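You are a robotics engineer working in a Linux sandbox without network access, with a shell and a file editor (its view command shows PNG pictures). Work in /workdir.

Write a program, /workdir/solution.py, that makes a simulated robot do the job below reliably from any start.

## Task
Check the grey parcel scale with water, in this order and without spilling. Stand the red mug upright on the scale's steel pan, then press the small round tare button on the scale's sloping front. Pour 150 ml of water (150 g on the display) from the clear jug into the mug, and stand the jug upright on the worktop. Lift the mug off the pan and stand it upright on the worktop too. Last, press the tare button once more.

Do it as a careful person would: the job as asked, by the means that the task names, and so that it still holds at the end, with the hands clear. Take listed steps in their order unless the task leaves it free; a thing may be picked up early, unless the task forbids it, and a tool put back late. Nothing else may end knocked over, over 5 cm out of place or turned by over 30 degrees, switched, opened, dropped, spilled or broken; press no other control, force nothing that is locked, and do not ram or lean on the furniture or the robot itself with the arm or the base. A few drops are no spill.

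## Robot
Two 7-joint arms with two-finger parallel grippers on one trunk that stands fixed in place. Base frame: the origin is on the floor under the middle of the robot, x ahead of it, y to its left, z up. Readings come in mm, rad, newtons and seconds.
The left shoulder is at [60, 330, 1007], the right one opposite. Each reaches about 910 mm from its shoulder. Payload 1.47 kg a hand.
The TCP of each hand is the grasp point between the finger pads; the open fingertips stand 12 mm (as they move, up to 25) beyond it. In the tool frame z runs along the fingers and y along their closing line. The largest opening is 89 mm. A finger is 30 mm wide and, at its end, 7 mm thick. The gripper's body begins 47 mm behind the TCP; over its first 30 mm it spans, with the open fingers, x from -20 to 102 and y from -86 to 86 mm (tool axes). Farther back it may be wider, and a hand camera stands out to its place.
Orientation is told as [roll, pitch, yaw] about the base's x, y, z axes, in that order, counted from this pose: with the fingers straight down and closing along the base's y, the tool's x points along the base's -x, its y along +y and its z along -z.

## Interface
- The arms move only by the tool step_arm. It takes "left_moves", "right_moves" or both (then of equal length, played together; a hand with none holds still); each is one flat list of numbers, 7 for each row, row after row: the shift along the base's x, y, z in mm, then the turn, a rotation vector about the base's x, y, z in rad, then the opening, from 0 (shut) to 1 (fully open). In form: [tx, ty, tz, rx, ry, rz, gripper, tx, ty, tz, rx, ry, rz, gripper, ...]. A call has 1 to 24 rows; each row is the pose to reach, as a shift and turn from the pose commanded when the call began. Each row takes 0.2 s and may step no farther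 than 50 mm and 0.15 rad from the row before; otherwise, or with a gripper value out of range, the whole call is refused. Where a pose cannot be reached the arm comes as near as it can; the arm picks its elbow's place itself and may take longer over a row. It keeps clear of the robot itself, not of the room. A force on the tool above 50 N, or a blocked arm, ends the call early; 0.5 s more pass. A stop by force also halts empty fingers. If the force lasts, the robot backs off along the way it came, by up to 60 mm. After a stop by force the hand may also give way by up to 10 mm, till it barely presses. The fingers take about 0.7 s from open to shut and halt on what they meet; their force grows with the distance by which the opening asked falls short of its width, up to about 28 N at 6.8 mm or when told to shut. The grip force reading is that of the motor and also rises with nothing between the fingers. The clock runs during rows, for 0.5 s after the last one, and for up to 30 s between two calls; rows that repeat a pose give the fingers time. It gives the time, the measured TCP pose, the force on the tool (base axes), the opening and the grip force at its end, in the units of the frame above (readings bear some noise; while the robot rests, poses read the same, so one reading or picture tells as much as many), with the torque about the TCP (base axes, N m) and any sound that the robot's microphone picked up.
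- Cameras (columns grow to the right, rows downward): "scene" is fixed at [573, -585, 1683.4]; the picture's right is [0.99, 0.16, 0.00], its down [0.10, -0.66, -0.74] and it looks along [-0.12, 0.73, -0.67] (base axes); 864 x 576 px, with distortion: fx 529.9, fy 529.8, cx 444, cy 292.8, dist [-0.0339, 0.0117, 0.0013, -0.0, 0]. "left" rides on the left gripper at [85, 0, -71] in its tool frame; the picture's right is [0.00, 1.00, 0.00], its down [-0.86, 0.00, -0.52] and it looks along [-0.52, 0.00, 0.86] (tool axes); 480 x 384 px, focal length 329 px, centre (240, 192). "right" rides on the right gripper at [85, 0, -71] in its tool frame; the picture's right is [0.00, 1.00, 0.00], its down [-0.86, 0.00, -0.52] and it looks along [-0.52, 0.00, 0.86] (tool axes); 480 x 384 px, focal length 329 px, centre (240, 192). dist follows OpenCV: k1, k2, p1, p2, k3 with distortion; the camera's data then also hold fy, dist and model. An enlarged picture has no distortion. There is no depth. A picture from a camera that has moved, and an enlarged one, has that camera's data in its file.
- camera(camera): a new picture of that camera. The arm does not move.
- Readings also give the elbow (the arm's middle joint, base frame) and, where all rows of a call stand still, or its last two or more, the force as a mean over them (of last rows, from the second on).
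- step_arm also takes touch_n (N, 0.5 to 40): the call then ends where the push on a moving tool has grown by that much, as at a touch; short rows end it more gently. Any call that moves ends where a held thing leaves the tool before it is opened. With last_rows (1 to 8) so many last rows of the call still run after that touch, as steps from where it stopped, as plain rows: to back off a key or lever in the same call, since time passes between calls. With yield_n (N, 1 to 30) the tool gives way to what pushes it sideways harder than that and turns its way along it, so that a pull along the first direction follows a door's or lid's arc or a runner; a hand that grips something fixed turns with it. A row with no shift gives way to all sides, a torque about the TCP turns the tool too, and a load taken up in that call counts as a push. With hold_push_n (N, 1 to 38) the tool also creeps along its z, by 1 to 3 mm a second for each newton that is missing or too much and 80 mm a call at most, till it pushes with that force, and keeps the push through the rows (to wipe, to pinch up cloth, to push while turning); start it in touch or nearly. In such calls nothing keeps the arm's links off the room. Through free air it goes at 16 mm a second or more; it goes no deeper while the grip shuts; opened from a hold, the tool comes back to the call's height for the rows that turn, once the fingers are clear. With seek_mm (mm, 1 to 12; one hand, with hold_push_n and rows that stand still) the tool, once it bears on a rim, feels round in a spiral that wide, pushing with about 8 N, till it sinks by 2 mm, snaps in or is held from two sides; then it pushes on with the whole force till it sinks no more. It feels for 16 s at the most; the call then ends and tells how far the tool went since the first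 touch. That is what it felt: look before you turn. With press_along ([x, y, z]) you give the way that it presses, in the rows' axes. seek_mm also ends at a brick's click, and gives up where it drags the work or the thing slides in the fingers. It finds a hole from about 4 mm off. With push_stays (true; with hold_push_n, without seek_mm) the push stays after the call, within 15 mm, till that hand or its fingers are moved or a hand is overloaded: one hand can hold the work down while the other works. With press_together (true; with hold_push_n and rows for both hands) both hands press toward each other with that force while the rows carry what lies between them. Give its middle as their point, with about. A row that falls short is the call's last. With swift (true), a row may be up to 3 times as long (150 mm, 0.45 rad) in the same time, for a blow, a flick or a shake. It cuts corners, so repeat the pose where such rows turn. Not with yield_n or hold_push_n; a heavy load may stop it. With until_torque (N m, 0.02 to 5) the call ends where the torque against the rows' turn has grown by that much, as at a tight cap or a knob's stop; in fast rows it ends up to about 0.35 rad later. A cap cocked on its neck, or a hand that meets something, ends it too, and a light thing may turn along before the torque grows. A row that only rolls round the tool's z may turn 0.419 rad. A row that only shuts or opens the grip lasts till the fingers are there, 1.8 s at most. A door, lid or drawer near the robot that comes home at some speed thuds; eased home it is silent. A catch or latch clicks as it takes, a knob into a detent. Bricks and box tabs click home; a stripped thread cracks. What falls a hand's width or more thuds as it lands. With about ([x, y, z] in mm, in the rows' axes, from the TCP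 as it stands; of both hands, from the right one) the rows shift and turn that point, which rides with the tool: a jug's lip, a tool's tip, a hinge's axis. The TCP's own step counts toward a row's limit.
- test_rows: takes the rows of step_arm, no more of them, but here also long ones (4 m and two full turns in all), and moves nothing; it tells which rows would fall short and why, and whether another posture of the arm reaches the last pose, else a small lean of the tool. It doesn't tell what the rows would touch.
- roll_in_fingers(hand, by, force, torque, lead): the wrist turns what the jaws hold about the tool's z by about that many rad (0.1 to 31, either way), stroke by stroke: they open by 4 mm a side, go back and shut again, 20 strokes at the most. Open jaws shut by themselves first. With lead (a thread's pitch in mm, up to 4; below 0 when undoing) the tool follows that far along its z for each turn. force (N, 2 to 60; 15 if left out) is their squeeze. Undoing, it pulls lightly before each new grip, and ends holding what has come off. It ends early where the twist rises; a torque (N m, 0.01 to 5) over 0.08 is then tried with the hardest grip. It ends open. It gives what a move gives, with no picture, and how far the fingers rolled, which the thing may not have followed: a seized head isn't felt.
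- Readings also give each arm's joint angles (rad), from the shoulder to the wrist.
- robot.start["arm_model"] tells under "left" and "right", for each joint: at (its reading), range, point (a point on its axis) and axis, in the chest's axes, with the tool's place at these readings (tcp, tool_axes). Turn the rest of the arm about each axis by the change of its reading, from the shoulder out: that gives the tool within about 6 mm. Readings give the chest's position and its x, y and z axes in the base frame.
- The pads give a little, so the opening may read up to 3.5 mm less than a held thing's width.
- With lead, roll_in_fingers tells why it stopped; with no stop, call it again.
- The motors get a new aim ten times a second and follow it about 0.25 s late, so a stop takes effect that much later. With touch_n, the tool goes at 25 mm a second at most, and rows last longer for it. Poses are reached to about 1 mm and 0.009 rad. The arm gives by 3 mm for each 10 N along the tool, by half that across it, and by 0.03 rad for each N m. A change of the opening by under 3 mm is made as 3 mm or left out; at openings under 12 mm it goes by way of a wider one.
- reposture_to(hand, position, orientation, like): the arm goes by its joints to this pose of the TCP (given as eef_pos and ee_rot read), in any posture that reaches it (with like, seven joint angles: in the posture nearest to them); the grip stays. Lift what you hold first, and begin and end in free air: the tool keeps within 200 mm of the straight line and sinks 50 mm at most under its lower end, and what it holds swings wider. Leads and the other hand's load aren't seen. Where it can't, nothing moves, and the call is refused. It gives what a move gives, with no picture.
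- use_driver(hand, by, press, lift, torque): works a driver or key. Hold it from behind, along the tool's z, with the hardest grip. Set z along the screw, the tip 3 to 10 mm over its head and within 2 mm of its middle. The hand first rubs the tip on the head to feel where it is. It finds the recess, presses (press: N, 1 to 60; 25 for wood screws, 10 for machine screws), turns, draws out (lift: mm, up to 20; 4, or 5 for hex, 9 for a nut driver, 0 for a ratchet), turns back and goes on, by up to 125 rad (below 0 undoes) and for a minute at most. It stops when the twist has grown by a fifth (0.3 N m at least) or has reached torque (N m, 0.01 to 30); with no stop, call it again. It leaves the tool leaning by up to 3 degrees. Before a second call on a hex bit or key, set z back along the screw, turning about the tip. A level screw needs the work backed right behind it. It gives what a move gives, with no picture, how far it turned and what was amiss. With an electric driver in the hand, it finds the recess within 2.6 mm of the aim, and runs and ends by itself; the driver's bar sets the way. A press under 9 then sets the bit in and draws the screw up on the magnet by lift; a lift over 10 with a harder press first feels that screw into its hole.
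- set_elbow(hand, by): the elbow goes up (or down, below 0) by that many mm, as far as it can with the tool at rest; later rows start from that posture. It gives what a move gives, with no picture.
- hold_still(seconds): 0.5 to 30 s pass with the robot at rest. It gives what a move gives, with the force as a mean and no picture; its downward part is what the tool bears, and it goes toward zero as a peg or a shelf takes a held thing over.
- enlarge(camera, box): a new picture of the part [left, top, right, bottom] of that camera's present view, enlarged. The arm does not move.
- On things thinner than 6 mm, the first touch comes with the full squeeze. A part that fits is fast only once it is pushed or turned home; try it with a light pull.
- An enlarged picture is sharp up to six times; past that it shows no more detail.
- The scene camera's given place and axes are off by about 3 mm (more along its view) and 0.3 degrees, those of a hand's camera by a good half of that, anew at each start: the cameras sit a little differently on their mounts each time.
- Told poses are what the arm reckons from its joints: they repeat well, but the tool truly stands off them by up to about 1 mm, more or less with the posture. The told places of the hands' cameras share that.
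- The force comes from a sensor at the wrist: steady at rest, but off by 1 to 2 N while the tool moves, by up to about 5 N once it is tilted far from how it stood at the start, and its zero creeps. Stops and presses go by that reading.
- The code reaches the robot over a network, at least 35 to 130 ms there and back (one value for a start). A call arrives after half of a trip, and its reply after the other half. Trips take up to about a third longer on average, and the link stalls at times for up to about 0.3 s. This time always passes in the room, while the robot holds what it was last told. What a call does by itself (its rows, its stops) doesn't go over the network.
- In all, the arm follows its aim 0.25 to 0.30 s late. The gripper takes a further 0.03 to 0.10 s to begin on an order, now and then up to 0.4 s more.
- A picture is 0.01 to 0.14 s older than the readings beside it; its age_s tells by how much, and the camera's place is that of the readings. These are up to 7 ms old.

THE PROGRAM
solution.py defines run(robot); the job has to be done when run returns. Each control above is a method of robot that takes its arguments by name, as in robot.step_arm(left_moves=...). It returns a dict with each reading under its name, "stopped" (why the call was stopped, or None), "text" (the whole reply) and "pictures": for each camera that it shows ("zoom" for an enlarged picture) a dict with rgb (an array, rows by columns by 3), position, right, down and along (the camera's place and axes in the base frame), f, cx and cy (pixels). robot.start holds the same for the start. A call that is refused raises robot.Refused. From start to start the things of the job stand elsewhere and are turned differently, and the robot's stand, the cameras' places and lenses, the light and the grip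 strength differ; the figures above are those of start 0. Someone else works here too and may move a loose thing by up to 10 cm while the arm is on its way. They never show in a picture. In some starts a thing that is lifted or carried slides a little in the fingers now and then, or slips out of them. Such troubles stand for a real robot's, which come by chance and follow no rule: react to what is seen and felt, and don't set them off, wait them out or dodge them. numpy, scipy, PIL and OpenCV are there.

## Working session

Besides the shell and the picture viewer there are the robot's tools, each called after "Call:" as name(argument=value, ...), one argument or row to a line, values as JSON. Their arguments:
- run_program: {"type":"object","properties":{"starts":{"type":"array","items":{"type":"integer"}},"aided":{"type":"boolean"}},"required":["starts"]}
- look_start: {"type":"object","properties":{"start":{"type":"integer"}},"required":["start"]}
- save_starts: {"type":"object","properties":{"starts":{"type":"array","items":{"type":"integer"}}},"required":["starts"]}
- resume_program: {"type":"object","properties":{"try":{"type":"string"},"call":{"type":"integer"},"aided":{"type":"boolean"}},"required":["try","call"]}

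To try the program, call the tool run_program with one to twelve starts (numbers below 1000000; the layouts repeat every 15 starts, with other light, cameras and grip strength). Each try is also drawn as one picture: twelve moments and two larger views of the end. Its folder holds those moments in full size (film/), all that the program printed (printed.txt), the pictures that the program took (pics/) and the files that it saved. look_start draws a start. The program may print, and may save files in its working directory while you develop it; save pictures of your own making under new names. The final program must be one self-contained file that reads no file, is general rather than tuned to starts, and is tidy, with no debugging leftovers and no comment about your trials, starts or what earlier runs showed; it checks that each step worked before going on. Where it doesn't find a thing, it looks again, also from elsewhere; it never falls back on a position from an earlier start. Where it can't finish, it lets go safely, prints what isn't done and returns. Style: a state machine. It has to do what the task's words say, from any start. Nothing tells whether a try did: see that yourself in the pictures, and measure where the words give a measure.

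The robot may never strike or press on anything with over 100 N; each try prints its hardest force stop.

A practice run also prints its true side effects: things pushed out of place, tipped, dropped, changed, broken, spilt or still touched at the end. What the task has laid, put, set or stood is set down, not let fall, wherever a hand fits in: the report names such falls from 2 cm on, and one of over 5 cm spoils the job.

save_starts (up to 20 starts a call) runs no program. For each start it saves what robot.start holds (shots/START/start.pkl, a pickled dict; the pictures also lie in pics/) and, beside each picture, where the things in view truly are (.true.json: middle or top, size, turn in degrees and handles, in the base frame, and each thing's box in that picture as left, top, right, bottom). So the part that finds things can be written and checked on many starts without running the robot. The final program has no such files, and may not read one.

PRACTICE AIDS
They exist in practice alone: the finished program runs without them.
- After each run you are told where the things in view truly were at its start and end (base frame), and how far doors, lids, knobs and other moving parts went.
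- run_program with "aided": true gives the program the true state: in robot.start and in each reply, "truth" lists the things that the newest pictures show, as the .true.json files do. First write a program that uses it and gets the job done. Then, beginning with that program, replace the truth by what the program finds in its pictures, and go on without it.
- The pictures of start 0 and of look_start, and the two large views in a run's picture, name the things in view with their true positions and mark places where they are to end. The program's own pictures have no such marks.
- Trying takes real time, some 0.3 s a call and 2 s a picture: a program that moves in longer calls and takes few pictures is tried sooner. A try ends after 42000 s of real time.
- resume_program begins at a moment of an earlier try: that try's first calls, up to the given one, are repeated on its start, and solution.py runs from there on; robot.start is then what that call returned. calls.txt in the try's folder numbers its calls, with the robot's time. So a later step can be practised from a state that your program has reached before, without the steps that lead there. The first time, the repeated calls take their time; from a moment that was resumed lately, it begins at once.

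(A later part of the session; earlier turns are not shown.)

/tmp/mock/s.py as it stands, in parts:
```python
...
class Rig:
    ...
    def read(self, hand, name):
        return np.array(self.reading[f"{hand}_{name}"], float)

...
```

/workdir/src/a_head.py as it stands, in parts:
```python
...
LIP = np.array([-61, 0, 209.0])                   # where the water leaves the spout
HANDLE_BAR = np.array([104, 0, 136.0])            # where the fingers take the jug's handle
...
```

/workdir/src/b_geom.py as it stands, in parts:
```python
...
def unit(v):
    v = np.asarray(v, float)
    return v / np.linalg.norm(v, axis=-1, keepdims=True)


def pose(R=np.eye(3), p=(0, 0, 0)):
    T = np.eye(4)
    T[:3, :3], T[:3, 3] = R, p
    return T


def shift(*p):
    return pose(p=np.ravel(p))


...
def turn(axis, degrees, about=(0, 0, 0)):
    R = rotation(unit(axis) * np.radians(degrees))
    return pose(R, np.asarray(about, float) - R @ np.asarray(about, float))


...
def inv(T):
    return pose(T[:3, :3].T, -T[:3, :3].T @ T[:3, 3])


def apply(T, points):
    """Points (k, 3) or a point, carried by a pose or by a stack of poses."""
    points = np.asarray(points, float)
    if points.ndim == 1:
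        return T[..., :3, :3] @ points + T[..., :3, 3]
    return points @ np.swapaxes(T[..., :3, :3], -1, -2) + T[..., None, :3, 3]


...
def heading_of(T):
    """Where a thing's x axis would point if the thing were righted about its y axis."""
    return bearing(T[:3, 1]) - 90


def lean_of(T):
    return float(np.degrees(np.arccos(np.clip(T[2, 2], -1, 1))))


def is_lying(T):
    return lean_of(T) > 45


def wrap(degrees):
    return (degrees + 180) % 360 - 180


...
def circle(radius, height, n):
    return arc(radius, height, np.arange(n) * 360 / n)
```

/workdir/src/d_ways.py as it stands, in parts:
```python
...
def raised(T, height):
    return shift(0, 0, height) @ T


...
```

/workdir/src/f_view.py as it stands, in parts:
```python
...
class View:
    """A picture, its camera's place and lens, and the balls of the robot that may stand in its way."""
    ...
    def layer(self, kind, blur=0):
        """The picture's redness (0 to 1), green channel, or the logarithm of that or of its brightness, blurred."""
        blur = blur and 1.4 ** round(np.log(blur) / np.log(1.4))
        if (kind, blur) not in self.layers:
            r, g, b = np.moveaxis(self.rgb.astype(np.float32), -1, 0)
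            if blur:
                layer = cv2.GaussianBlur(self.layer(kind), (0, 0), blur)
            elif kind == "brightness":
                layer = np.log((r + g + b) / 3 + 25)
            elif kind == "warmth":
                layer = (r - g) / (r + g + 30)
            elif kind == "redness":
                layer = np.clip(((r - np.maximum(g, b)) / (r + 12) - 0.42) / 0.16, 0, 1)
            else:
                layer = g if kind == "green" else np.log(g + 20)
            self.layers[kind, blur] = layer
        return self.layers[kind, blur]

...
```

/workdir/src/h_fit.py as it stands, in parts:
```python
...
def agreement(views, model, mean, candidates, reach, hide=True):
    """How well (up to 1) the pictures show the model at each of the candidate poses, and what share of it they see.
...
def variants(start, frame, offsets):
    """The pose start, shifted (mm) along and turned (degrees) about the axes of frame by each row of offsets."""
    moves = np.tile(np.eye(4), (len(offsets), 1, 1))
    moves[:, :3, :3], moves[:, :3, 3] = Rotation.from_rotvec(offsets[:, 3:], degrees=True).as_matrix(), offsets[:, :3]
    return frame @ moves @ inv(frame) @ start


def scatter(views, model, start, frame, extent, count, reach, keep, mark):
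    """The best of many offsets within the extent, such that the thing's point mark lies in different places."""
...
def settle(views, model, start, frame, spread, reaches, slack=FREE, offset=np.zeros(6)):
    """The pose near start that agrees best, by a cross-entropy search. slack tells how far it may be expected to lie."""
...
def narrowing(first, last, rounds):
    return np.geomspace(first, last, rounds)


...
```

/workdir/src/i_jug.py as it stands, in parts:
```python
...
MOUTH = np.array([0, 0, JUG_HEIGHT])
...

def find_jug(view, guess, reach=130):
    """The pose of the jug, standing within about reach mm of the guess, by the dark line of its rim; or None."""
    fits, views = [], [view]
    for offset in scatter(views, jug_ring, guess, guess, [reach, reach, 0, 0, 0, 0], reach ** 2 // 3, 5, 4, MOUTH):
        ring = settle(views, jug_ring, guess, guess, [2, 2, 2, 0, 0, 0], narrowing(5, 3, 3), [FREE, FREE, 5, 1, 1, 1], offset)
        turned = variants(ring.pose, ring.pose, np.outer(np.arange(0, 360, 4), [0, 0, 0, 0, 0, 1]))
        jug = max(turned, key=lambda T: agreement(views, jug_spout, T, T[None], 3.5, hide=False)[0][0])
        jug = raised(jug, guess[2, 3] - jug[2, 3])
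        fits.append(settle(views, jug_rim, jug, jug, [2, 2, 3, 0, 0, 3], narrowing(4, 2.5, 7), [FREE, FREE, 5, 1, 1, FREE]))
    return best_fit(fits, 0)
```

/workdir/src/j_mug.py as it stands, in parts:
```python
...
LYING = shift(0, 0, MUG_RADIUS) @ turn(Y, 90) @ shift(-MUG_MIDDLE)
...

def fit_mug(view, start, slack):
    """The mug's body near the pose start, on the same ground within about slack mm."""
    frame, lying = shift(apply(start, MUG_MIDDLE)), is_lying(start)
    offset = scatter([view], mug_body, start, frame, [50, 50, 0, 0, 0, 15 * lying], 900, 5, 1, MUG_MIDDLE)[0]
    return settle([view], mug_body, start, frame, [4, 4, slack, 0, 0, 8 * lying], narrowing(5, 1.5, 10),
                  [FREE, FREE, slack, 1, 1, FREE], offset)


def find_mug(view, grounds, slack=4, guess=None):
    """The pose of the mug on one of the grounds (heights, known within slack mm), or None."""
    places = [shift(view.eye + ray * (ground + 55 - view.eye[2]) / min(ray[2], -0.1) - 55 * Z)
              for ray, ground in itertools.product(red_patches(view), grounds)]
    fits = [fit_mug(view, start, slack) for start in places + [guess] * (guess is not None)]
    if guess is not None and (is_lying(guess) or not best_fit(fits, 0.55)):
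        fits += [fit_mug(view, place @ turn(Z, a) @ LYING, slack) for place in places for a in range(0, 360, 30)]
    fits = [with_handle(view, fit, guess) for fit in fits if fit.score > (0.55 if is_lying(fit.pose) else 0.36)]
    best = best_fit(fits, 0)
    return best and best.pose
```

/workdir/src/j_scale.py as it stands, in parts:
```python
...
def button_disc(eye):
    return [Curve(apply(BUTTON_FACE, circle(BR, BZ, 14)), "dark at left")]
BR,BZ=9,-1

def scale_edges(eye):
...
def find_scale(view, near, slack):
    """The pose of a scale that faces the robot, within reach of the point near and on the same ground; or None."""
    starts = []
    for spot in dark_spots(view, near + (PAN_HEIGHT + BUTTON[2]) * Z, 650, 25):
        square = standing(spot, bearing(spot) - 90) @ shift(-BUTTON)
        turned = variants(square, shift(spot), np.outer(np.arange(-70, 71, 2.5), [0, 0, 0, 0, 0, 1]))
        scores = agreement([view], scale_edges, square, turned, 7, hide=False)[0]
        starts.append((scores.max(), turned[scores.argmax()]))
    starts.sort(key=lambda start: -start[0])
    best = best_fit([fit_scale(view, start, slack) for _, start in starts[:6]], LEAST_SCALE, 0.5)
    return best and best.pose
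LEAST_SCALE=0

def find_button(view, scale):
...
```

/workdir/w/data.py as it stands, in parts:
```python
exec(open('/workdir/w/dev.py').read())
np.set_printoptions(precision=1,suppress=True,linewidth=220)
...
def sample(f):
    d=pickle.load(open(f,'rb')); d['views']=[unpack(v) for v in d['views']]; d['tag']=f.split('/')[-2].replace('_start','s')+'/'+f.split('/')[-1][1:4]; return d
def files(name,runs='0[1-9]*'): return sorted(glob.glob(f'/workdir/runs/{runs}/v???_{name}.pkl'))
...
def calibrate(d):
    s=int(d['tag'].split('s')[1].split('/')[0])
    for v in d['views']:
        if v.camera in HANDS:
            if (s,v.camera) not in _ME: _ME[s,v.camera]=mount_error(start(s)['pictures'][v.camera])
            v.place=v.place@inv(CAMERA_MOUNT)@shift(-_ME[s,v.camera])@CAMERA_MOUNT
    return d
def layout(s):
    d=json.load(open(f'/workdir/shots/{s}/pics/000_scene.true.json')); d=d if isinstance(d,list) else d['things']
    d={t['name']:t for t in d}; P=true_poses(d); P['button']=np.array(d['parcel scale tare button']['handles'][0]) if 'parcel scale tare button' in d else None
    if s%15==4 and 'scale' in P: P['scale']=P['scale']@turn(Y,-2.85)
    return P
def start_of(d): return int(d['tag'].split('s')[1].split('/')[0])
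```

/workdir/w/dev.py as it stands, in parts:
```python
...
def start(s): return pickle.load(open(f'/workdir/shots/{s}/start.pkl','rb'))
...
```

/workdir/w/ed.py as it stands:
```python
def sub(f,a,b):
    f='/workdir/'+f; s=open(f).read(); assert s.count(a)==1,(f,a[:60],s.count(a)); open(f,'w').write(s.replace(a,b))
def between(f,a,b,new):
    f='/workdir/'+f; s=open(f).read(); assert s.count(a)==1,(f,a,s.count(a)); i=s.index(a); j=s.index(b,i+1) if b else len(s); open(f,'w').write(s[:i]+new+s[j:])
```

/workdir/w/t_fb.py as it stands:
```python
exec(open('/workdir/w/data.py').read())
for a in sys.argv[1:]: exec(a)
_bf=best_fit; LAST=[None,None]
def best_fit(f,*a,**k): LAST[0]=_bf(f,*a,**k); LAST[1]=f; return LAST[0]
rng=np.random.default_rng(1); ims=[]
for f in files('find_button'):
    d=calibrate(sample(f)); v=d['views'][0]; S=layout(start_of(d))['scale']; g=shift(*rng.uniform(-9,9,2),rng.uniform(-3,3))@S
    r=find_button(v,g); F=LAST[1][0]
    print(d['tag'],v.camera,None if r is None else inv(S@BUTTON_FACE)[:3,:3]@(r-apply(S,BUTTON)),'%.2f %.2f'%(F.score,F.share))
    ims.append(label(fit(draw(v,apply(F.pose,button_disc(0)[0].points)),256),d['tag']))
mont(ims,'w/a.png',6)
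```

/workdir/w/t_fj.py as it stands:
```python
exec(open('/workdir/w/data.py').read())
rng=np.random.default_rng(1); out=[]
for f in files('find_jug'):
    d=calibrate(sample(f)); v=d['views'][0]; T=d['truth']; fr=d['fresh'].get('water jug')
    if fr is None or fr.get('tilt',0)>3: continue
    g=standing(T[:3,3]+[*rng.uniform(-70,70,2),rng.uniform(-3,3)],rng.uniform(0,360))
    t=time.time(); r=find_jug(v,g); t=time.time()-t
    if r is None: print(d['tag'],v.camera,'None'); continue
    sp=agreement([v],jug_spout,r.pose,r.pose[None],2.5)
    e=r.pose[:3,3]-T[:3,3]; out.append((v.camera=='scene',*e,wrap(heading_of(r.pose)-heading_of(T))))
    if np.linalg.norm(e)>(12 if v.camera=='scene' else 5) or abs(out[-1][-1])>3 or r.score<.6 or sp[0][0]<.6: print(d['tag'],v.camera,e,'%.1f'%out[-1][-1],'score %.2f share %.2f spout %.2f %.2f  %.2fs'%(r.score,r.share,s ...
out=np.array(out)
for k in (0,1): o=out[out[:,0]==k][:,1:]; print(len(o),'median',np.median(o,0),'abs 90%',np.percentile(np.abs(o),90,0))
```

```bash
cd /workdir && sed -n '150,175p' runs/019_start1/calls.txt | cut -c1-200; python3 - <<'E'
import sys; sys.path.insert(0,'/workdir/w')
from ed import *
between('src/i_jug.py','def find_jug(',None,'''def find_jug(view, guess, reach=130, slack=5):
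    """The pose of the jug, by the dark line of its rim, within reach mm of the guess and slack of its ground; or None."""
    fits, views, limits = [], [view], [FREE, FREE, slack, 1, 1, FREE]
    for offset in scatter(views, jug_ring, guess, guess, [reach, reach, 0, 0, 0, 0], reach ** 2 // 3, 5, reach // 30, MOUTH):
        ring = settle(views, jug_ring, guess, guess, [2, 2, 2, 0, 0, 0], narrowing(5, 3, 3), limits, offset)
        turned = variants(ring.pose, ring.pose, np.outer(np.arange(0, 360, 4), [0, 0, 0, 0, 0, 1]))
        jug = max(turned, key=lambda T: agreement(views, jug_spout, T, T[None], 3.5, hide=False)[0][0])
        jug = raised(jug, guess[2, 3] - jug[2, 3])
        fit = settle(views, jug_rim, jug, jug, [2, 2, 3, 0, 0, 3], narrowing(4, 2.5, 7), limits)
        if agreement(views, jug_spout, fit.pose, fit.pose[None], 2.5)[0][0] > 0.3:
            fits.append(fit)
    best = best_fit(fits, 0.42)
    return best and best.pose


def faces(jug, eye):
    """Whether an eye looks into the jug's mouth, so that it sees all of the rim past the glass."""
    return unit(eye - apply(jug, MOUTH)) @ jug[:3, 2] > 0.25


def fit_held_jug(views, guess):
    """The pose of the jug in the fingers, which it may have sagged and slid in; or None."""
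    frame, extent = guess @ shift(HANDLE_BAR), np.array([3, 12, 10, 8, 8, 8])
    fits = [settle(views, jug_rim, guess, frame, [1, 2, 2, 1.2, 1.2, 1.2], narrowing(4, 2.2, 9), [2, 6, 5, 5, 5, 5], offset)
            for offset in scatter(views, jug_rim, guess, frame, extent, 3000, 4, 3, LIP)]
    best = best_fit(fits, 0.42, 0.5)
    return best and best.pose


''')
sub('src/j_scale.py','circle(BR, BZ, 14)), "dark at left")]\nBR,BZ=9,-1\n','circle(9, -1, 14)), "dark at left", 2.0)]\n\n')
sub('src/j_scale.py','LEAST_SCALE, 0.5)','0.6, 0.5)')
sub('src/j_scale.py','LEAST_SCALE=0\n','\n')
sub('src/f_view.py','''"""The picture's redness (0 to 1), green channel, or the logarithm of that or of its brightness, blurred."""''','''"""One measure of the picture's colours, blurred by about that many pixels."""''')
sub('src/j_mug.py','''def fit_mug(view, start, slack):
    """The mug's body near the pose start, on the same ground within about slack mm."""''','''def fit_mug(view, start, slack, reach=50):
    """The mug's body within reach mm of the pose start, on the same ground within about slack mm."""''')
sub('src/j_mug.py','[50, 50, 0, 0, 0, 15 * lying], 900, 5, 1','[reach, reach, 0, 0, 0, 15 * lying], reach ** 2 // 3, 5, 1')
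sub('src/j_mug.py','''    fits = [fit_mug(view, start, slack) for start in places + [guess] * (guess is not None)]
    if guess is not None and (is_lying(guess) or not best_fit(fits, 0.55)):
        fits += [fit_mug(view, place @ turn(Z, a) @ LYING, slack) for place in places for a in range(0, 360, 30)]
''','''    fits = [fit_mug(view, start, slack) for start in places]
    if guess is not None:
        fits += [fit_mug(view, guess, slack, reach) for reach in (20, 110)]
        if is_lying(guess) or not best_fit(fits, 0.55):
            fits += [fit_mug(view, place @ turn(Z, a) @ LYING, slack) for place in places for a in range(0, 360, 30)]
''')
E
cat > w/t_fh.py <<'E'
exec(open('/workdir/w/data.py').read())
_bf=best_fit; LAST=[None]
def best_fit(f,*a,**k): LAST[0]=_bf(f,0,0); return _bf(f,*a,**k)
for f in files('fit_held_jug'):
    d=calibrate(sample(f)); T=d['truth']; nom=d['args'][0]; g=nom@turn(Y,-4.3,HANDLE_BAR); S=layout(start_of(d))
    for vs in ([[v] for v in d['views']]+[d['views']]*(len(d['views'])>1)):
        t=time.time(); r=fit_held_jug(vs,g); t=time.time()-t; F=LAST[0]; H=turn(Z,-heading_of(T))
        print(d['tag'],[v.camera for v in vs],'cos',np.array([unit(v.eye-apply(T,MOUTH))@T[:3,2]*10 for v in vs]),'prior',apply(H,apply(g,LIP)-apply(T,LIP)),'err',None if r is None else apply(H,apply(r,LIP)-apply(T,LIP)),'tilt %.1f'%(lean_of(F.pose)-lean_of(T)),'%.2f %.2f %.1fs'%(F.score,F.share,t))
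E
timeout 300 python3 w/t_fh.py
cat > w/t_fj2.py <<'E'
exec(open('/workdir/w/data.py').read())
_bf=best_fit; LAST=[None]
def best_fit(f,*a,**k): LAST[0]=_bf(f,0,0); return _bf(f,*a,**k)
ok=0
def one(tag,v,s):
    L=layout(s); T=L['jug']; g=shift(apply(L['scale'],[0,-200,0])*[1,1,0]+[0,0,T[2,3]+3]); t=time.time(); r=find_jug(v,g,420,8); t=time.time()-t; F=LAST[0]
    print(tag,'at',apply(inv(L['scale']),T[:3,3])[:2].round(),None if r is None else (r[:3,3]-T[:3,3]).round(),F and '%.2f %.0f'%(F.score,wrap(heading_of(F.pose)-heading_of(T))),'%.1fs'%t)
for s in [*range(15),*range(105,120)]: one(str(s),View(start(s)['pictures']['scene'],'scene'),s)
E
timeout 280 python3 w/t_fj2.py
```

```text
150 214.9 s step_arm
151 215.9 s hold_still
152 216.0 s camera
153 218.8 s step_arm
154 218.8 s camera
155 221.6 s step_arm
156 221.6 s camera
157 223.2 s step_arm
158 225.0 s step_arm
159 226.1 s hold_still
160 231.4 s step_arm
161 232.2 s step_arm
162 233.3 s hold_still
163 234.2 s step_arm
164 235.0 s step_arm
165 235.8 s step_arm
166 236.6 s step_arm
167 237.4 s step_arm
168 239.0 s step_arm
169 239.8 s step_arm
170 240.7 s step_arm
171 242.2 s step_arm
172 243.1 s step_arm
173 243.9 s step_arm
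174 244.7 s step_arm
175 245.5 s step_arm
016s0/022 ['scene'] cos [-3.9] prior [ 0.6  9.6 -4.3] err None tilt -0.0 0.10 0.78 0.1s
016s0/024 ['scene'] cos [-5.4] prior [ 2.1  6.5 -3.5] err None tilt -2.4 0.30 0.72 0.1s
016s13/022 ['scene'] cos [5.5] prior [-0.8  0.5  1.5] err [ 4.9 -5.7  1.1] tilt -0.7 0.85 1.00 0.1s
016s13/024 ['scene'] cos [5.3] prior [-0.2 -1.7 -0.9] err [ 3.5 -4.3  1.8] tilt -0.4 0.76 1.00 0.1s
016s14/022 ['scene'] cos [9.9] prior [-1.  -1.5  0.9] err [ 2.7 -4.3  3. ] tilt -2.7 0.93 1.00 0.1s
016s14/024 ['scene'] cos [9.7] prior [-1.3 -1.9  1.4] err [ 3.7 -4.5  3.1] tilt -2.4 0.91 1.00 0.1s
016s14/024 ['right'] cos [1.7] prior [-1.3 -1.9  1.4] err None tilt -0.4 0.23 0.56 0.1s
016s14/024 ['scene', 'right'] cos [9.7 1.7] prior [-1.3 -1.9  1.4] err [ 4.  -4.8  2.7] tilt -3.0 0.56 0.80 0.1s
016s3/022 ['scene'] cos [4.9] prior [-1.6 16.   2.4] err [-1.2  2.7  4.1] tilt -0.3 0.97 1.00 0.1s
016s3/024 ['scene'] cos [4.9] prior [-0.4 16.8  0.2] err [-1.   1.6  2.1] tilt -0.0 0.90 1.00 0.1s
016s6/022 ['scene'] cos [9.9] prior [ -0.4 -12.9  -2.3] err [  0.3 -11.9  -4.7] tilt 1.5 0.87 1.00 0.1s
016s6/024 ['scene'] cos [9.4] prior [  0.1 -10.3  -3.1] err [-5.3 -9.5 -0.2] tilt 0.1 0.98 1.00 0.1s
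016s6/024 ['right'] cos [6.3] prior [  0.1 -10.3  -3.1] err [-2.2 -1.1  0.1] tilt -0.8 0.87 1.00 0.1s
016s6/024 ['scene', 'right'] cos [9.4 6.3] prior [  0.1 -10.3  -3.1] err [ 1.7 -8.8 -8. ] tilt 0.5 0.69 1.00 0.1s
016s8/030 ['scene'] cos [8.1] prior [  0.5 -10.4  -4.1] err [-2.2 -5.6  0.5] tilt 0.7 1.00 1.00 0.1s
016s8/032 ['scene'] cos [7.5] prior [ 0.9 -7.3 -3.7] err [-1.6 -5.2 -1.2] tilt 0.4 0.99 1.00 0.1s
019s1/022 ['scene'] cos [4.5] prior [-1.5 -0.9  1.4] err [-7.4  4.2  1.8] tilt 0.0 0.97 1.00 0.1s
019s1/024 ['scene'] cos [3.9] prior [-0.8 -2.   0.3] err [-7.7  4.9  1.9] tilt -0.1 0.89 1.00 0.1s
019s10/022 ['scene'] cos [8.9] prior [ 0.3 -4.4 -4.2] err [-2.5 -5.3  0.2] tilt -0.0 0.99 1.00 0.1s
019s10/024 ['scene'] cos [8.7] prior [ 1.7 -6.6 -5.4] err [-2.6 -7.3 -1.4] tilt 0.4 1.00 1.00 0.1s
019s12/022 ['scene'] cos [-1.6] prior [ -2.1 -20.2   1.9] err None tilt 2.8 0.09 1.00 0.1s
019s12/024 ['scene'] cos [-3.] prior [ -1.8 -20.4   0.8] err None tilt -3.4 0.13 1.00 0.1s
019s2/024 ['scene'] cos [3.5] prior [-2.1 -4.6  1.8] err None tilt -3.6 0.35 1.00 0.1s
019s2/026 ['right'] cos [-2.3] prior [-0.5 -3.  -1. ] err None tilt 0.7 0.15 0.94 0.1s
019s2/026 ['scene'] cos [2.5] prior [-0.5 -3.  -1. ] err [ 10.2 -19.5  -5.4] tilt 1.9 0.48 1.00 0.1s
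019s2/026 ['right', 'scene'] cos [-2.3  2.5] prior [-0.5 -3.  -1. ] err None tilt 1.7 0.23 0.89 0.1s
019s5/022 ['scene'] cos [9.] prior [-1.5  0.2  1. ] err [-0.4 -3.   2.9] tilt -0.9 1.00 1.00 0.1s
019s5/024 ['scene'] cos [8.9] prior [-2.  -0.3  1.4] err [-3.6 -0.7  5.9] tilt -2.5 0.97 1.00 0.1sTraceback (most recent call last):
  File "/workdir/w/t_fj2.py", line 8, in <module>
    for s in [*range(15),*range(105,120)]: one(str(s),View(start(s)['pictures']['scene'],'scene'),s)
                                           ~~~^^^^^^^^^^^^^^^^^^^^^^^^^^^^^^^^^^^^^^^^^^^^^^^^^^^^^^
  File "/workdir/w/t_fj2.py", line 6, in one
    L=layout(s); T=L['jug']; g=shift(apply(L['scale'],[0,-200,0])*[1,1,0]+[0,0,T[2,3]+3]); t=time.time(); r=find_jug(v,g,420,8); t=time.time()-t; F=LAST[0]
                                                                                                            ~~~~~~~~^^^^^^^^^^^
  File "SRC", line 1003, in find_jug
  File "SRC", line 945, in scatter
  File "SRC", line 928, in agreement
  File "SRC", line 928, in <genexpr>
  File "SRC", line 827, in sample
cv2.error: OpenCV(4.12.0) /io/opencv/modules/imgproc/src/imgwarp.cpp:1713: error: (-215:Assertion failed) dst.cols < SHRT_MAX && dst.rows < SHRT_MAX && src.cols < SHRT_MAX && src.rows < SHRT_MAX in function 'remap'
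```

```bash
cd /workdir && python3 - <<'E'
import sys; sys.path.insert(0,'/workdir/w')
from ed import *
sub('src/i_jug.py','''    for offset in scatter(views, jug_ring, guess, guess, [reach, reach, 0, 0, 0, 0], reach ** 2 // 3, 5, reach // 30, MOUTH):
''','''    tries = min(reach ** 2 // 3, 30000)
    for offset in scatter(views, jug_ring, guess, guess, [reach, reach, 0, 0, 0, 0], tries, 5, reach // 30, MOUTH):
''')
between('src/i_jug.py','def faces(',None,'''def facing_share(jug, eye):
    """How squarely (up to 1) an eye looks into the jug's mouth. Through the glass, the rim can't be made out."""
    return unit(eye - apply(jug, MOUTH)) @ jug[:3, 2]


def find_held_jug(view, guess):
    """The pose of the jug in the fingers, which it may have sagged and slid in; or None."""
    frame, views = guess @ shift(HANDLE_BAR), [view]
    fits = [settle(views, jug_rim, guess, frame, [1, 2, 2, 1.2, 1.2, 1.2], narrowing(4, 2.2, 9), [2, 6, 5, 5, 5, 5], offset)
            for offset in scatter(views, jug_rim, guess, frame, [3, 12, 10, 8, 8, 8], 3000, 4, 3, LIP)]
    best = best_fit(fits, 0.56, 0.5)
    return best and best.pose


''')
E
timeout 280 python3 w/t_fj2.py; sed -i 's/r=find_jug(v,g); t=time.time()-t/r=find_jug(v,g); t=time.time()-t; r=LAST[0] if r is not None else None/; s/^rng=/_bf=best_fit; LAST=[None]\ndef best_fit(*a,**k): LAST[0]=_bf(*a,**k); return LAST[0]\nrng=/' w/t_fj.py; timeout 200 python3 w/t_fj.py | tail -30
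```

```text
0 at [  16. -349.] [5. 8. 4.] 0.66 0 0.7s
1 at [  49. -438.] [ 4. -4.  2.] 0.79 1 0.6s
2 at [ -39. -305.] [-15.   3.  -3.] 0.46 0 0.6s
3 at [  21. -357.] [-2.  4. -2.] 0.65 0 0.6s
4 at [   1. -356.] None 0.24 -152 0.6s
5 at [ -25. -303.] [ 3. -0.  5.] 0.89 -2 0.6s
6 at [ -93. -387.] None 0.20 164 0.7s
7 at [ -11. -320.] [-10.   1.   3.] 0.53 1 0.6s
8 at [  40. -417.] [2. 0. 2.] 0.82 0 0.6s
9 at [  -1. -393.] [3. 3. 4.] 0.72 2 0.6s
10 at [  -0. -411.] [6. 0. 1.] 0.69 1 0.7s
11 at [ -44. -362.] [3. 5. 4.] 0.87 -1 0.6s
12 at [-126. -301.] [ 1. -3.  5.] 0.89 -1 0.6s
13 at [  37. -352.] [-4. -2. 11.] 0.58 -1 0.6s
14 at [  45. -316.] [1. 5. 7.] 0.65 -1 0.6s
105 at [  16. -349.] [ 1.  0. -3.] 0.61 1 0.7s
106 at [  49. -438.] [-3. -3. -0.] 0.47 2 0.6s
107 at [ -39. -305.] [-1. -3.  5.] 0.99 1 0.7s
108 at [  21. -357.] [-3.  2.  4.] 0.55 4 0.6s
109 at [   1. -356.] [ 8.  7. -1.] 0.61 -3 0.6s
110 at [ -25. -303.] None 0.25 -70 0.6s
111 at [ -93. -387.] None 0.38 2 0.6s
112 at [ -11. -320.] [-2.  5. -3.] 0.57 -1 0.7s
113 at [  40. -417.] None 0.38 -76 0.6s
114 at [  -1. -393.] [ 1. -1.  3.] 0.62 -1 0.6s
115 at [  -0. -411.] [10. -8.  7.] 0.55 -0 0.7s
116 at [ -44. -362.] [-0.  4. -2.] 0.87 0 0.7s
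117 at [-126. -301.] [-2. -1. -1.] 0.99 1 0.7s
118 at [  37. -352.] [2. 5. 4.] 0.67 -3 0.6s
119 at [  45. -316.] [-2. -7.  4.] 0.63 0 0.6s
016s13/007 left [ 0.1  0.1 -0.5] -1.5 score 0.71 share 1.00 spout 0.45 1.00  0.14s
016s3/018 scene None
016s6/003 scene None
016s6/018 scene None
016s6/019 scene None
016s6/020 scene None
016s6/035 scene None
016s8/027 scene [ 2.9 -0.1  4. ] -3.0 score 0.86 share 1.00 spout 0.97 1.00  0.15s
019s1/044 scene [ 3.9 -3.2  0.4] 1.5 score 0.70 share 1.00 spout 0.53 1.00  0.14s
019s1/053 scene [ 3.9 -2.3 -0.8] 0.6 score 0.83 share 1.00 spout 0.60 1.00  0.14s
019s10/051 scene None
019s2/003 scene [-13.6   1.2  -0.2] 1.8 score 0.53 share 1.00 spout 0.98 1.00  0.14s
019s2/020 scene [-13.5   1.   -0.2] 2.4 score 0.57 share 1.00 spout 0.96 1.00  0.14s
019s2/021 scene [-15.9   3.1  -2.7] 2.5 score 0.54 share 1.00 spout 0.97 1.00  0.15s
019s2/022 scene [-14.1   2.   -0.8] -0.9 score 0.75 share 1.00 spout 0.99 1.00  0.14s
019s2/062 scene [-13.8   1.6  -0.4] 2.0 score 0.49 share 1.00 spout 0.70 1.00  0.14s
25 median [ 0.1 -0.4  0.3 -0.2] abs 90% [1.6 1.9 1.8 1.4]
57 median [1.9 1.8 1.9 0. ] abs 90% [5.8 6.5 5.2 2.2]
```

```bash
cd /workdir && (timeout 500 python3 w/t_fm.py | tail -40) ; timeout 200 python3 w/t_fb.py | tail -5
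```

```text
016s0/021 scene None
016s13/008 left [-1.1  3.6  2.5] -2.7 score 0.42 share 1.00  2.81s
016s3/016 scene [-2.8  2.8  0.4] -5.5 score 0.46 share 0.53  1.07s
016s6/030 scene [ 7.5  5.1 -0.6] 164.5 score 0.51 share 0.87  1.18s
019s10/054 left None
019s11/012 left lying True [-2.7 -5.9 -4.9] [-11.4   8.8   3.8] 0.58 1.0s
019s11/013 left lying True [ 0.6 -2.4  0.7] [-8.3 12.2  9.4] 0.85 0.9s
019s11/014 left lying True [ 0.1 -2.4  0.5] [-9.1 12.1  9.1] 0.87 1.0s
019s11/015 left lying True [ 0.7 -2.5  0.9] [-8.9 11.3  9.5] 0.82 0.9s
019s11/016 left lying True [ 0.6 -2.7  0.8] [-9.  11.   9.5] 0.84 0.9s
019s11/017 left lying True [ 0.7 -2.4  0.6] [-9.  11.3  9.3] 0.87 1.0s
019s11/018 left lying True [-0.1 -2.   0.6] [-8.9 12.   9.2] 0.83 0.9s
019s11/019 left lying True [ 0.1 -2.2  0.5] [-8.8 11.8  9.2] 0.85 0.9s
019s11/020 left lying True [-0.1 -2.   0.4] [-9.2 11.9  9.1] 0.88 1.0s
019s11/021 left lying True [ 0.9 -2.1  0.8] [-9.2 11.3  9.4] 0.83 0.9s
019s11/022 left lying True [ 0.9 -1.8  0.6] [-9.1 11.6  9.3] 0.85 0.9s
019s11/023 left lying True [ 0.8 -2.1  0.6] [-9.4 11.2  9.3] 0.87 1.0s
019s11/024 left lying True [ 0.6 -2.1  0.5] [-9.4 11.3  9.2] 0.82 0.9s
019s11/025 left lying True [ 0.5 -2.   0.6] [-9.4 11.4  9.2] 0.85 0.9s
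019s11/026 left lying True [ 0.8 -2.1  0.2] [-9.2 11.3  8.9] 0.88 1.0s
019s12/021 scene None
019s12/063 scene [2.1 2.  0.3] 21.6 score 0.47 share 0.88  1.11s
019s2/001 scene [-19.1   6.1 -11.2] -1.0 score 0.62 share 1.00  0.95s
019s5/008 left [1.  3.2 0.1] 0.8 score 0.48 share 0.89  1.02s
117 [ 12.  -44.4 -63. ] -9.0 score 0.50 share 1.00  0.45s
121 [ 22.3 -46.2 -29.1] -1.0 score 0.58 share 1.00  0.46s
126 median [ 0.4 -0.1  0.2  0.   8.4  0.3] abs 90% [1.8 2.7 2.2 2.6 9.6 0.4]
66 median [ 3.9  3.4 -0.6  0.   7.5  0.3] abs 90% [9.5 7.8 1.9 4.2 8.7 0.4]
67 median [-0.1  3.  -2.7 -1.   6.9  0.5] abs 90% [11.7  8.  11.4  8.   7.5  1. ]
019s12/066 left [-0.9  2.7  1.7] 0.84 1.00
019s2/016 left [2.8 0.7 6.6] 0.98 1.00
019s2/060 left [-2.2 -0.8 -4.9] 0.97 1.00
019s5/014 left [3.2 1.7 2.8] 0.97 1.00
019s5/057 left [-0.9 -0.6 -3.1] 0.95 1.00
```

```bash
cd /workdir && grep -B7 -A2 "has been moved" runs/01[4-9]_*/printed.txt | cut -c6-170 | head -60; grep -h "stop:" runs/01[69]_*/printed.txt | sed 's/.*stop://' | sort | uniq -c; sed -n 1,12p runs/019_start11/calls.txt; grep -n -A6 "stop:" runs/019_start11/printed.txt | head -30 | cut -c1-200
```

```text
016_start8/printed.txt-[ 212.4| 379]   v33 find_jug ['scene'] [321.1  -9.7 932. ] -231 0.0s
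016_start8/printed.txt-[ 212.4| 379] == take_mug
016_start8/printed.txt-[ 212.4| 380]   v34 find_mug ['scene'] [ 647.3  265.  1014.7] -52 0.0s
016_start8/printed.txt-[ 212.4| 412]   reposture left off by 0.03
016_start8/printed.txt-[ 224.6| 415]   reposture left off by 0.01
016_start8/printed.txt-[ 231.5| 529]    begin left cost 1.2 open 89 pitch 60 heading 46 q [ 0.1 -0.2  0.   1.8 -0.   1.   0. ] cpu 11
016_start8/printed.txt-[ 232.6| 578]   v35 find_mug ['left'] [ 651.8  283.4 1014.7] -54 0.0s
016_start8/printed.txt:taking the mug: the mug has been moved
016_start8/printed.txt-[ 232.6| 578] == take_mug
016_start8/printed.txt-[ 232.6| 589]   v36 find_mug ['left'] [ 651.8  283.4 1014.7] -54 0.0s

019_start2/printed.txt-[  12.2|  18]   v6 find_scale ['scene'] [ 750.  290. 1015.] -45 0.0s
019_start2/printed.txt-[  20.3|  26]    look_from left cpu 1
019_start2/printed.txt-[  20.3|  26]   v7 find_jug ['left'] [506.8 102.4 910. ] -162 0.0s
019_start2/printed.txt-[  20.3|  26] == take_mug
019_start2/printed.txt-[  20.3|  27]   v8 find_mug ['left'] [668.7 -71.1 909.7] -95 0.0s
019_start2/printed.txt-[  32.4|  41]    begin left cost 3.2 open 36 pitch 60 heading 107 q [ 1.5  0.7 -1.2  1.3  0.3  1.1  0.7] cpu 3
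019_start2/printed.txt-[  33.5|  43]   v9 find_mug ['left'] [ 715.  -110.   909.7] -93 0.0s
019_start2/printed.txt:taking the mug: the mug has been moved
019_start2/printed.txt-[  33.5|  43] == take_mug
019_start2/printed.txt-[  33.5|  43]   v10 find_mug ['left'] [ 715.  -110.   909.7] -93 0.0s
      6  stopped in row 1 (left hand): touch
      2  stopped in row 10 (left hand): the force on the tool changed by as much as was asked; the 
      2  stopped in row 11 (left hand): the force on the tool changed by as much as was asked; the 
     10  stopped in row 13 (left hand): the force on the tool changed by as much as was asked; the 
      3  stopped in row 13 (left hand): touch
      3  stopped in row 14 (left hand): the arm was blocked; the commanded pose is now the measured
     14  stopped in row 14 (left hand): the force on the tool changed by as much as was asked; the 
      6  stopped in row 14 (left hand): touch
      1  stopped in row 14 (right hand): the force on the tool changed by as much as was asked; the
      1  stopped in row 15 (left hand): touch
      1  stopped in row 16 (left hand): the force on the tool changed by as much as was asked; the 
      2  stopped in row 17 (left hand): the force on the tool changed by as much as was asked; the 
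      2  stopped in row 18 (left hand): the force on the tool changed by as much as was asked; the 
      1  stopped in row 19 (left hand): the force on the tool changed by as much as was asked; the 
      2  stopped in row 3 (left hand): the force on the tool changed by as much as was asked; the c
      2  stopped in row 4 (left hand): the force on the tool changed by as much as was asked; the c
      7  stopped in row 5 (left hand): the force on the tool changed by as much as was asked; the c
      2  stopped in row 5 (left hand): touch
      6  stopped in row 6 (left hand): the force on the tool changed by as much as was asked; the c
      1  stopped in row 6 (left hand): the force on the tool passed its limit at 50 N (the readings
      1  stopped in row 6 (left hand): the held thing left the tool; the commanded pose is now the 
      3  stopped in row 6 (left hand): touch
      2  stopped in row 7 (left hand): the force on the tool changed by as much as was asked; the c
      1  stopped in row 7 (left hand): the held thing left the tool; the commanded pose is now the 
      1  stopped in row 7 (left hand): touch
      1  stopped in row 8 (left hand): the force on the tool changed by as much as was asked; the c
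      1  stopped in row 9 (left hand): the force on the tool changed by as much as was asked; the c
1 3.8 s step_arm
2 7.4 s step_arm
3 7.5 s camera
4 7.6 s camera
5 7.7 s enlarge
6 7.9 s enlarge
7 11.3 s step_arm
8 11.4 s camera
9 11.5 s camera
10 15.2 s step_arm
11 18.6 s step_arm
12 18.6 s camera
19:[  41.6|  59]   stop: stopped in row 7 (left hand): the held thing left the tool; the commanded pose is now the 
20-standing the mug in its place: the left arm stopped: stopped in row 7 (left hand): the held thing left the tool; the commanded pose is now the measured one
21-[  48.6|  67]    lower 36.0 over rest, F [0.4 0.2 0.6] cpu 0
22-[  48.6|  67]    release F [0.4 0.2 0.6] unladen -0.5 dz 36.0
23-[  54.8|  76] == take_mug
24-[  54.8|  77]   v12 find_mug ['left'] [ 322.7 -180.1  893.7] -57 0.0s
25-[  61.8|  92]    begin left cost 1.0 open 89 pitch 60 heading 9 q [ 0.6 -0.2  0.5  2.2 -0.1  0.7  0.4] cpu 5
--
28:[  65.8| 102]   stop: stopped in row 6 (left hand): touch
29-taking the mug: the left arm stopped: stopped in row 6 (left hand): the force on the tool changed by as much as was asked; the commanded pose now lies on the row's line, as far along as the tool go
30-[  70.2| 106] == take_mug
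31-[  70.2| 106]   v15 find_mug ['left'] [ 324.4 -180.2  893.7] -56 0.0s
32-[  76.0| 119]    begin left cost 0.9 open 89 pitch 60 heading 8 q [ 0.6 -0.2  0.5  2.2 -0.1  0.7  0.4] cpu 5
33-[  77.1| 121]   v16 find_mug ['left'] [ 324.4 -180.2  893.7] -56 0.0s
34-[  80.0| 126]   v17 find_mug ['left'] [ 324.4 -180.2  893.7] -56 0.0s
35:[  80.0| 129]   stop: stopped in row 5 (left hand): touch
36-taking the mug: the left arm stopped: stopped in row 5 (left hand): the force on the tool changed by as much as was asked; the commanded pose now lies on the row's line, as far along as the tool go
37-[  84.3| 133] == take_mug
38-[  84.3| 134]   v18 find_mug ['left'] [ 326.1 -181.4  893.7] -55 0.0s
39-[  89.8| 146]    begin left cost 0.9 open 89 pitch 60 heading 8 q [ 0.6 -0.2  0.5  2.2 -0.1  0.7  0.4] cpu 5
40-[  90.9| 148]   v19 find_mug ['left'] [ 326.1 -181.4  893.7] -55 0.0s
41-[  93.8| 153]   v20 find_mug ['left'] [ 326.1 -181.4  893.7] -55 0.0s
42:[  93.8| 156]   stop: stopped in row 7 (left hand): touch
43-taking the mug: the left arm stopped: stopped in row 7 (left hand): the force on the tool changed by as much as was asked; the commanded pose now lies on the row's line, as far along as the tool go
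44-[  98.5| 161] == take_mug
45-[  98.5| 161]   v21 find_mug ['left'] [ 323.6 -177.8  893.7] -53 0.0s
46-[ 103.7| 173]    begin left cost 0.9 open 89 pitch 60 heading 5 q [ 0.6 -0.2  0.5  2.2 -0.1  0.7  0.4] cpu 4
47-[ 104.9| 176]   v22 find_mug ['left'] [ 323.6 -177.8  893.7] -53 0.0s
48-[ 107.8| 180]   v23 find_mug ['left'] [ 323.6 -177.8  893.7] -53 0.0s
49:[ 107.8| 184]   stop: stopped in row 6 (left hand): touch
```

```bash
cd /workdir && grep -n -B3 -A4 -E "left the tool;|passed its limit|was blocked" runs/016_*/printed.txt | grep -v "^--" | cut -c10-190 | head -70
```

```text
start6/printed.txt-57-[ 169.3| 373]   v25 find_jug ['scene'] [433.9 171.9 926. ] 33 0.0s
start6/printed.txt-58-[ 169.3| 373] == take_mug
start6/printed.txt-59-[ 169.3| 374]   v26 find_mug ['scene'] [ 689.5  293.5 1014.7] -210 0.0s
start6/printed.txt:60:[ 173.5| 431]   stop: stopped in row 6 (left hand): the force on the tool passed its limit at 50 N (the readings
start6/printed.txt:61:taking the mug: the left arm stopped: stopped in row 6 (left hand): the force on the tool passed its limit at 50 N (the readings are from after the stop); the 
start6/printed.txt-62-[ 185.1| 431] == take_mug
start6/printed.txt-63-[ 185.1| 434]   v27 find_mug ['scene'] [ 689.5  293.5 1014.7] -210 0.0s
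start6/printed.txt-64-[ 199.1| 542]    begin left cost 1.3 open 89 pitch 60 heading -153 q [ 0.8 -0.  -0.7  1.7 -0.   1.   0. ] cpu 10
start6/printed.txt-65-[ 200.2| 544]   v28 find_mug ['left'] [ 689.5  293.5 1014.7] -210 0.0s
start8/printed.txt-14-[  29.1|  43]   v9 find_mug ['left'] [607.1 -56.7 909.7] -154 0.0s
start8/printed.txt-15-[  32.0|  46]   v10 find_mug ['left'] [607.1 -56.7 909.7] -154 0.0s
start8/printed.txt-16-[  34.9|  50]   v11 find_mug ['left'] [607.1 -56.7 909.7] -154 0.0s
start8/printed.txt:17:[  36.8|  56]   stop: stopped in row 6 (left hand): the held thing left the tool; the commanded pose is now the 
start8/printed.txt:18:taking the mug: the left arm stopped: stopped in row 6 (left hand): the held thing left the tool; the commanded pose is now the measured one
start8/printed.txt-19-[  39.7|  56]    release F [-0.2  0.5  0.9] unladen -0.3 dz 45.0
start8/printed.txt-20-[  43.8|  63] == take_mug
start8/printed.txt-21-[  43.8|  63]   v12 find_mug ['left'] [605.  -89.3 909.7] -142 0.0s
start8/printed.txt-22-[  51.1|  77]    begin left cost 1.8 open 89 pitch 45 heading 44 q [ 0.   0.5  0.4  1.4  0.6  1.2 -1.5] cpu 4
start8/printed.txt-88-[ 251.0| 855]   v39 find_mug ['left'] [ 651.8  283.4 1014.7] -54 0.0s
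start8/printed.txt-89-[ 255.7| 900]    pick_up weight 2.6 width 78.0 cpu 0
start8/printed.txt-90-[ 255.7| 900] == stand_mug
start8/printed.txt:91:[ 259.2| 967]   stop: stopped in row 14 (left hand): the arm was blocked; the commanded pose is now the measured
start8/printed.txt:92:standing the mug in its place: the left arm stopped: stopped in row 14 (left hand): the arm was blocked; the commanded pose is now the measured one
start8/printed.txt-93-[ 273.0|1014]   stop: stopped in row 14 (left hand): the force on the tool changed by as much as was asked; the 
start8/printed.txt-94-[ 278.4|1019]    lower 17.6 over deepest, F [-0.1  0.5 -0.4] cpu 0
start8/printed.txt-95-[ 278.4|1019]    release F [-0.1  0.5 -0.4] unladen -0.0 dz -2.4
start8/printed.txt-96-[ 281.9|1026] == take_mug
start8/printed.txt-101-[ 300.3|1080]   v43 find_mug ['left'] [ 645.4  284.8 1014.7] -56 0.0s
start8/printed.txt-102-[ 305.0|1089]    pick_up weight 3.5 width 77.3 cpu 0
start8/printed.txt-103-[ 305.0|1089] == stand_mug
start8/printed.txt:104:[ 308.4|1106]   stop: stopped in row 14 (left hand): the arm was blocked; the commanded pose is now the measured
start8/printed.txt:105:standing the mug in its place: the left arm stopped: stopped in row 14 (left hand): the arm was blocked; the commanded pose is now the measured one
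start8/printed.txt-106-[ 322.3|1146]   stop: stopped in row 19 (left hand): the force on the tool changed by as much as was asked; the 
start8/printed.txt-107-[ 328.6|1151]    lower 6.2 over deepest, F [0.5 1.  0. ] cpu 0
start8/printed.txt-108-[ 328.6|1151]    release F [0.5 1.  0. ] unladen -0.0 dz -13.8
start8/printed.txt-109-[ 332.1|1165] == take_mug
start8/printed.txt-114-[ 350.1|1207]   v47 find_mug ['left'] [ 644.4  284.8 1014.7] -56 0.0s
start8/printed.txt-115-[ 354.8|1217]    pick_up weight 2.7 width 77.3 cpu 0
start8/printed.txt-116-[ 354.8|1217] == stand_mug
start8/printed.txt:117:[ 358.4|1233]   stop: stopped in row 14 (left hand): the arm was blocked; the commanded pose is now the measured
start8/printed.txt:118:standing the mug in its place: the left arm stopped: stopped in row 14 (left hand): the arm was blocked; the commanded pose is now the measured one
start8/printed.txt-119-[ 372.2|1274]   stop: stopped in row 18 (left hand): the force on the tool changed by as much as was asked; the 
start8/printed.txt-120-[ 378.5|1279]    lower 7.8 over deepest, F [ 0.2  1.1 -0.1] cpu 0
start8/printed.txt-121-[ 378.5|1279]    release F [ 0.2  1.1 -0.1] unladen 0.1 dz -12.2
start8/printed.txt-122-[ 382.0|1285] == take_mug
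```

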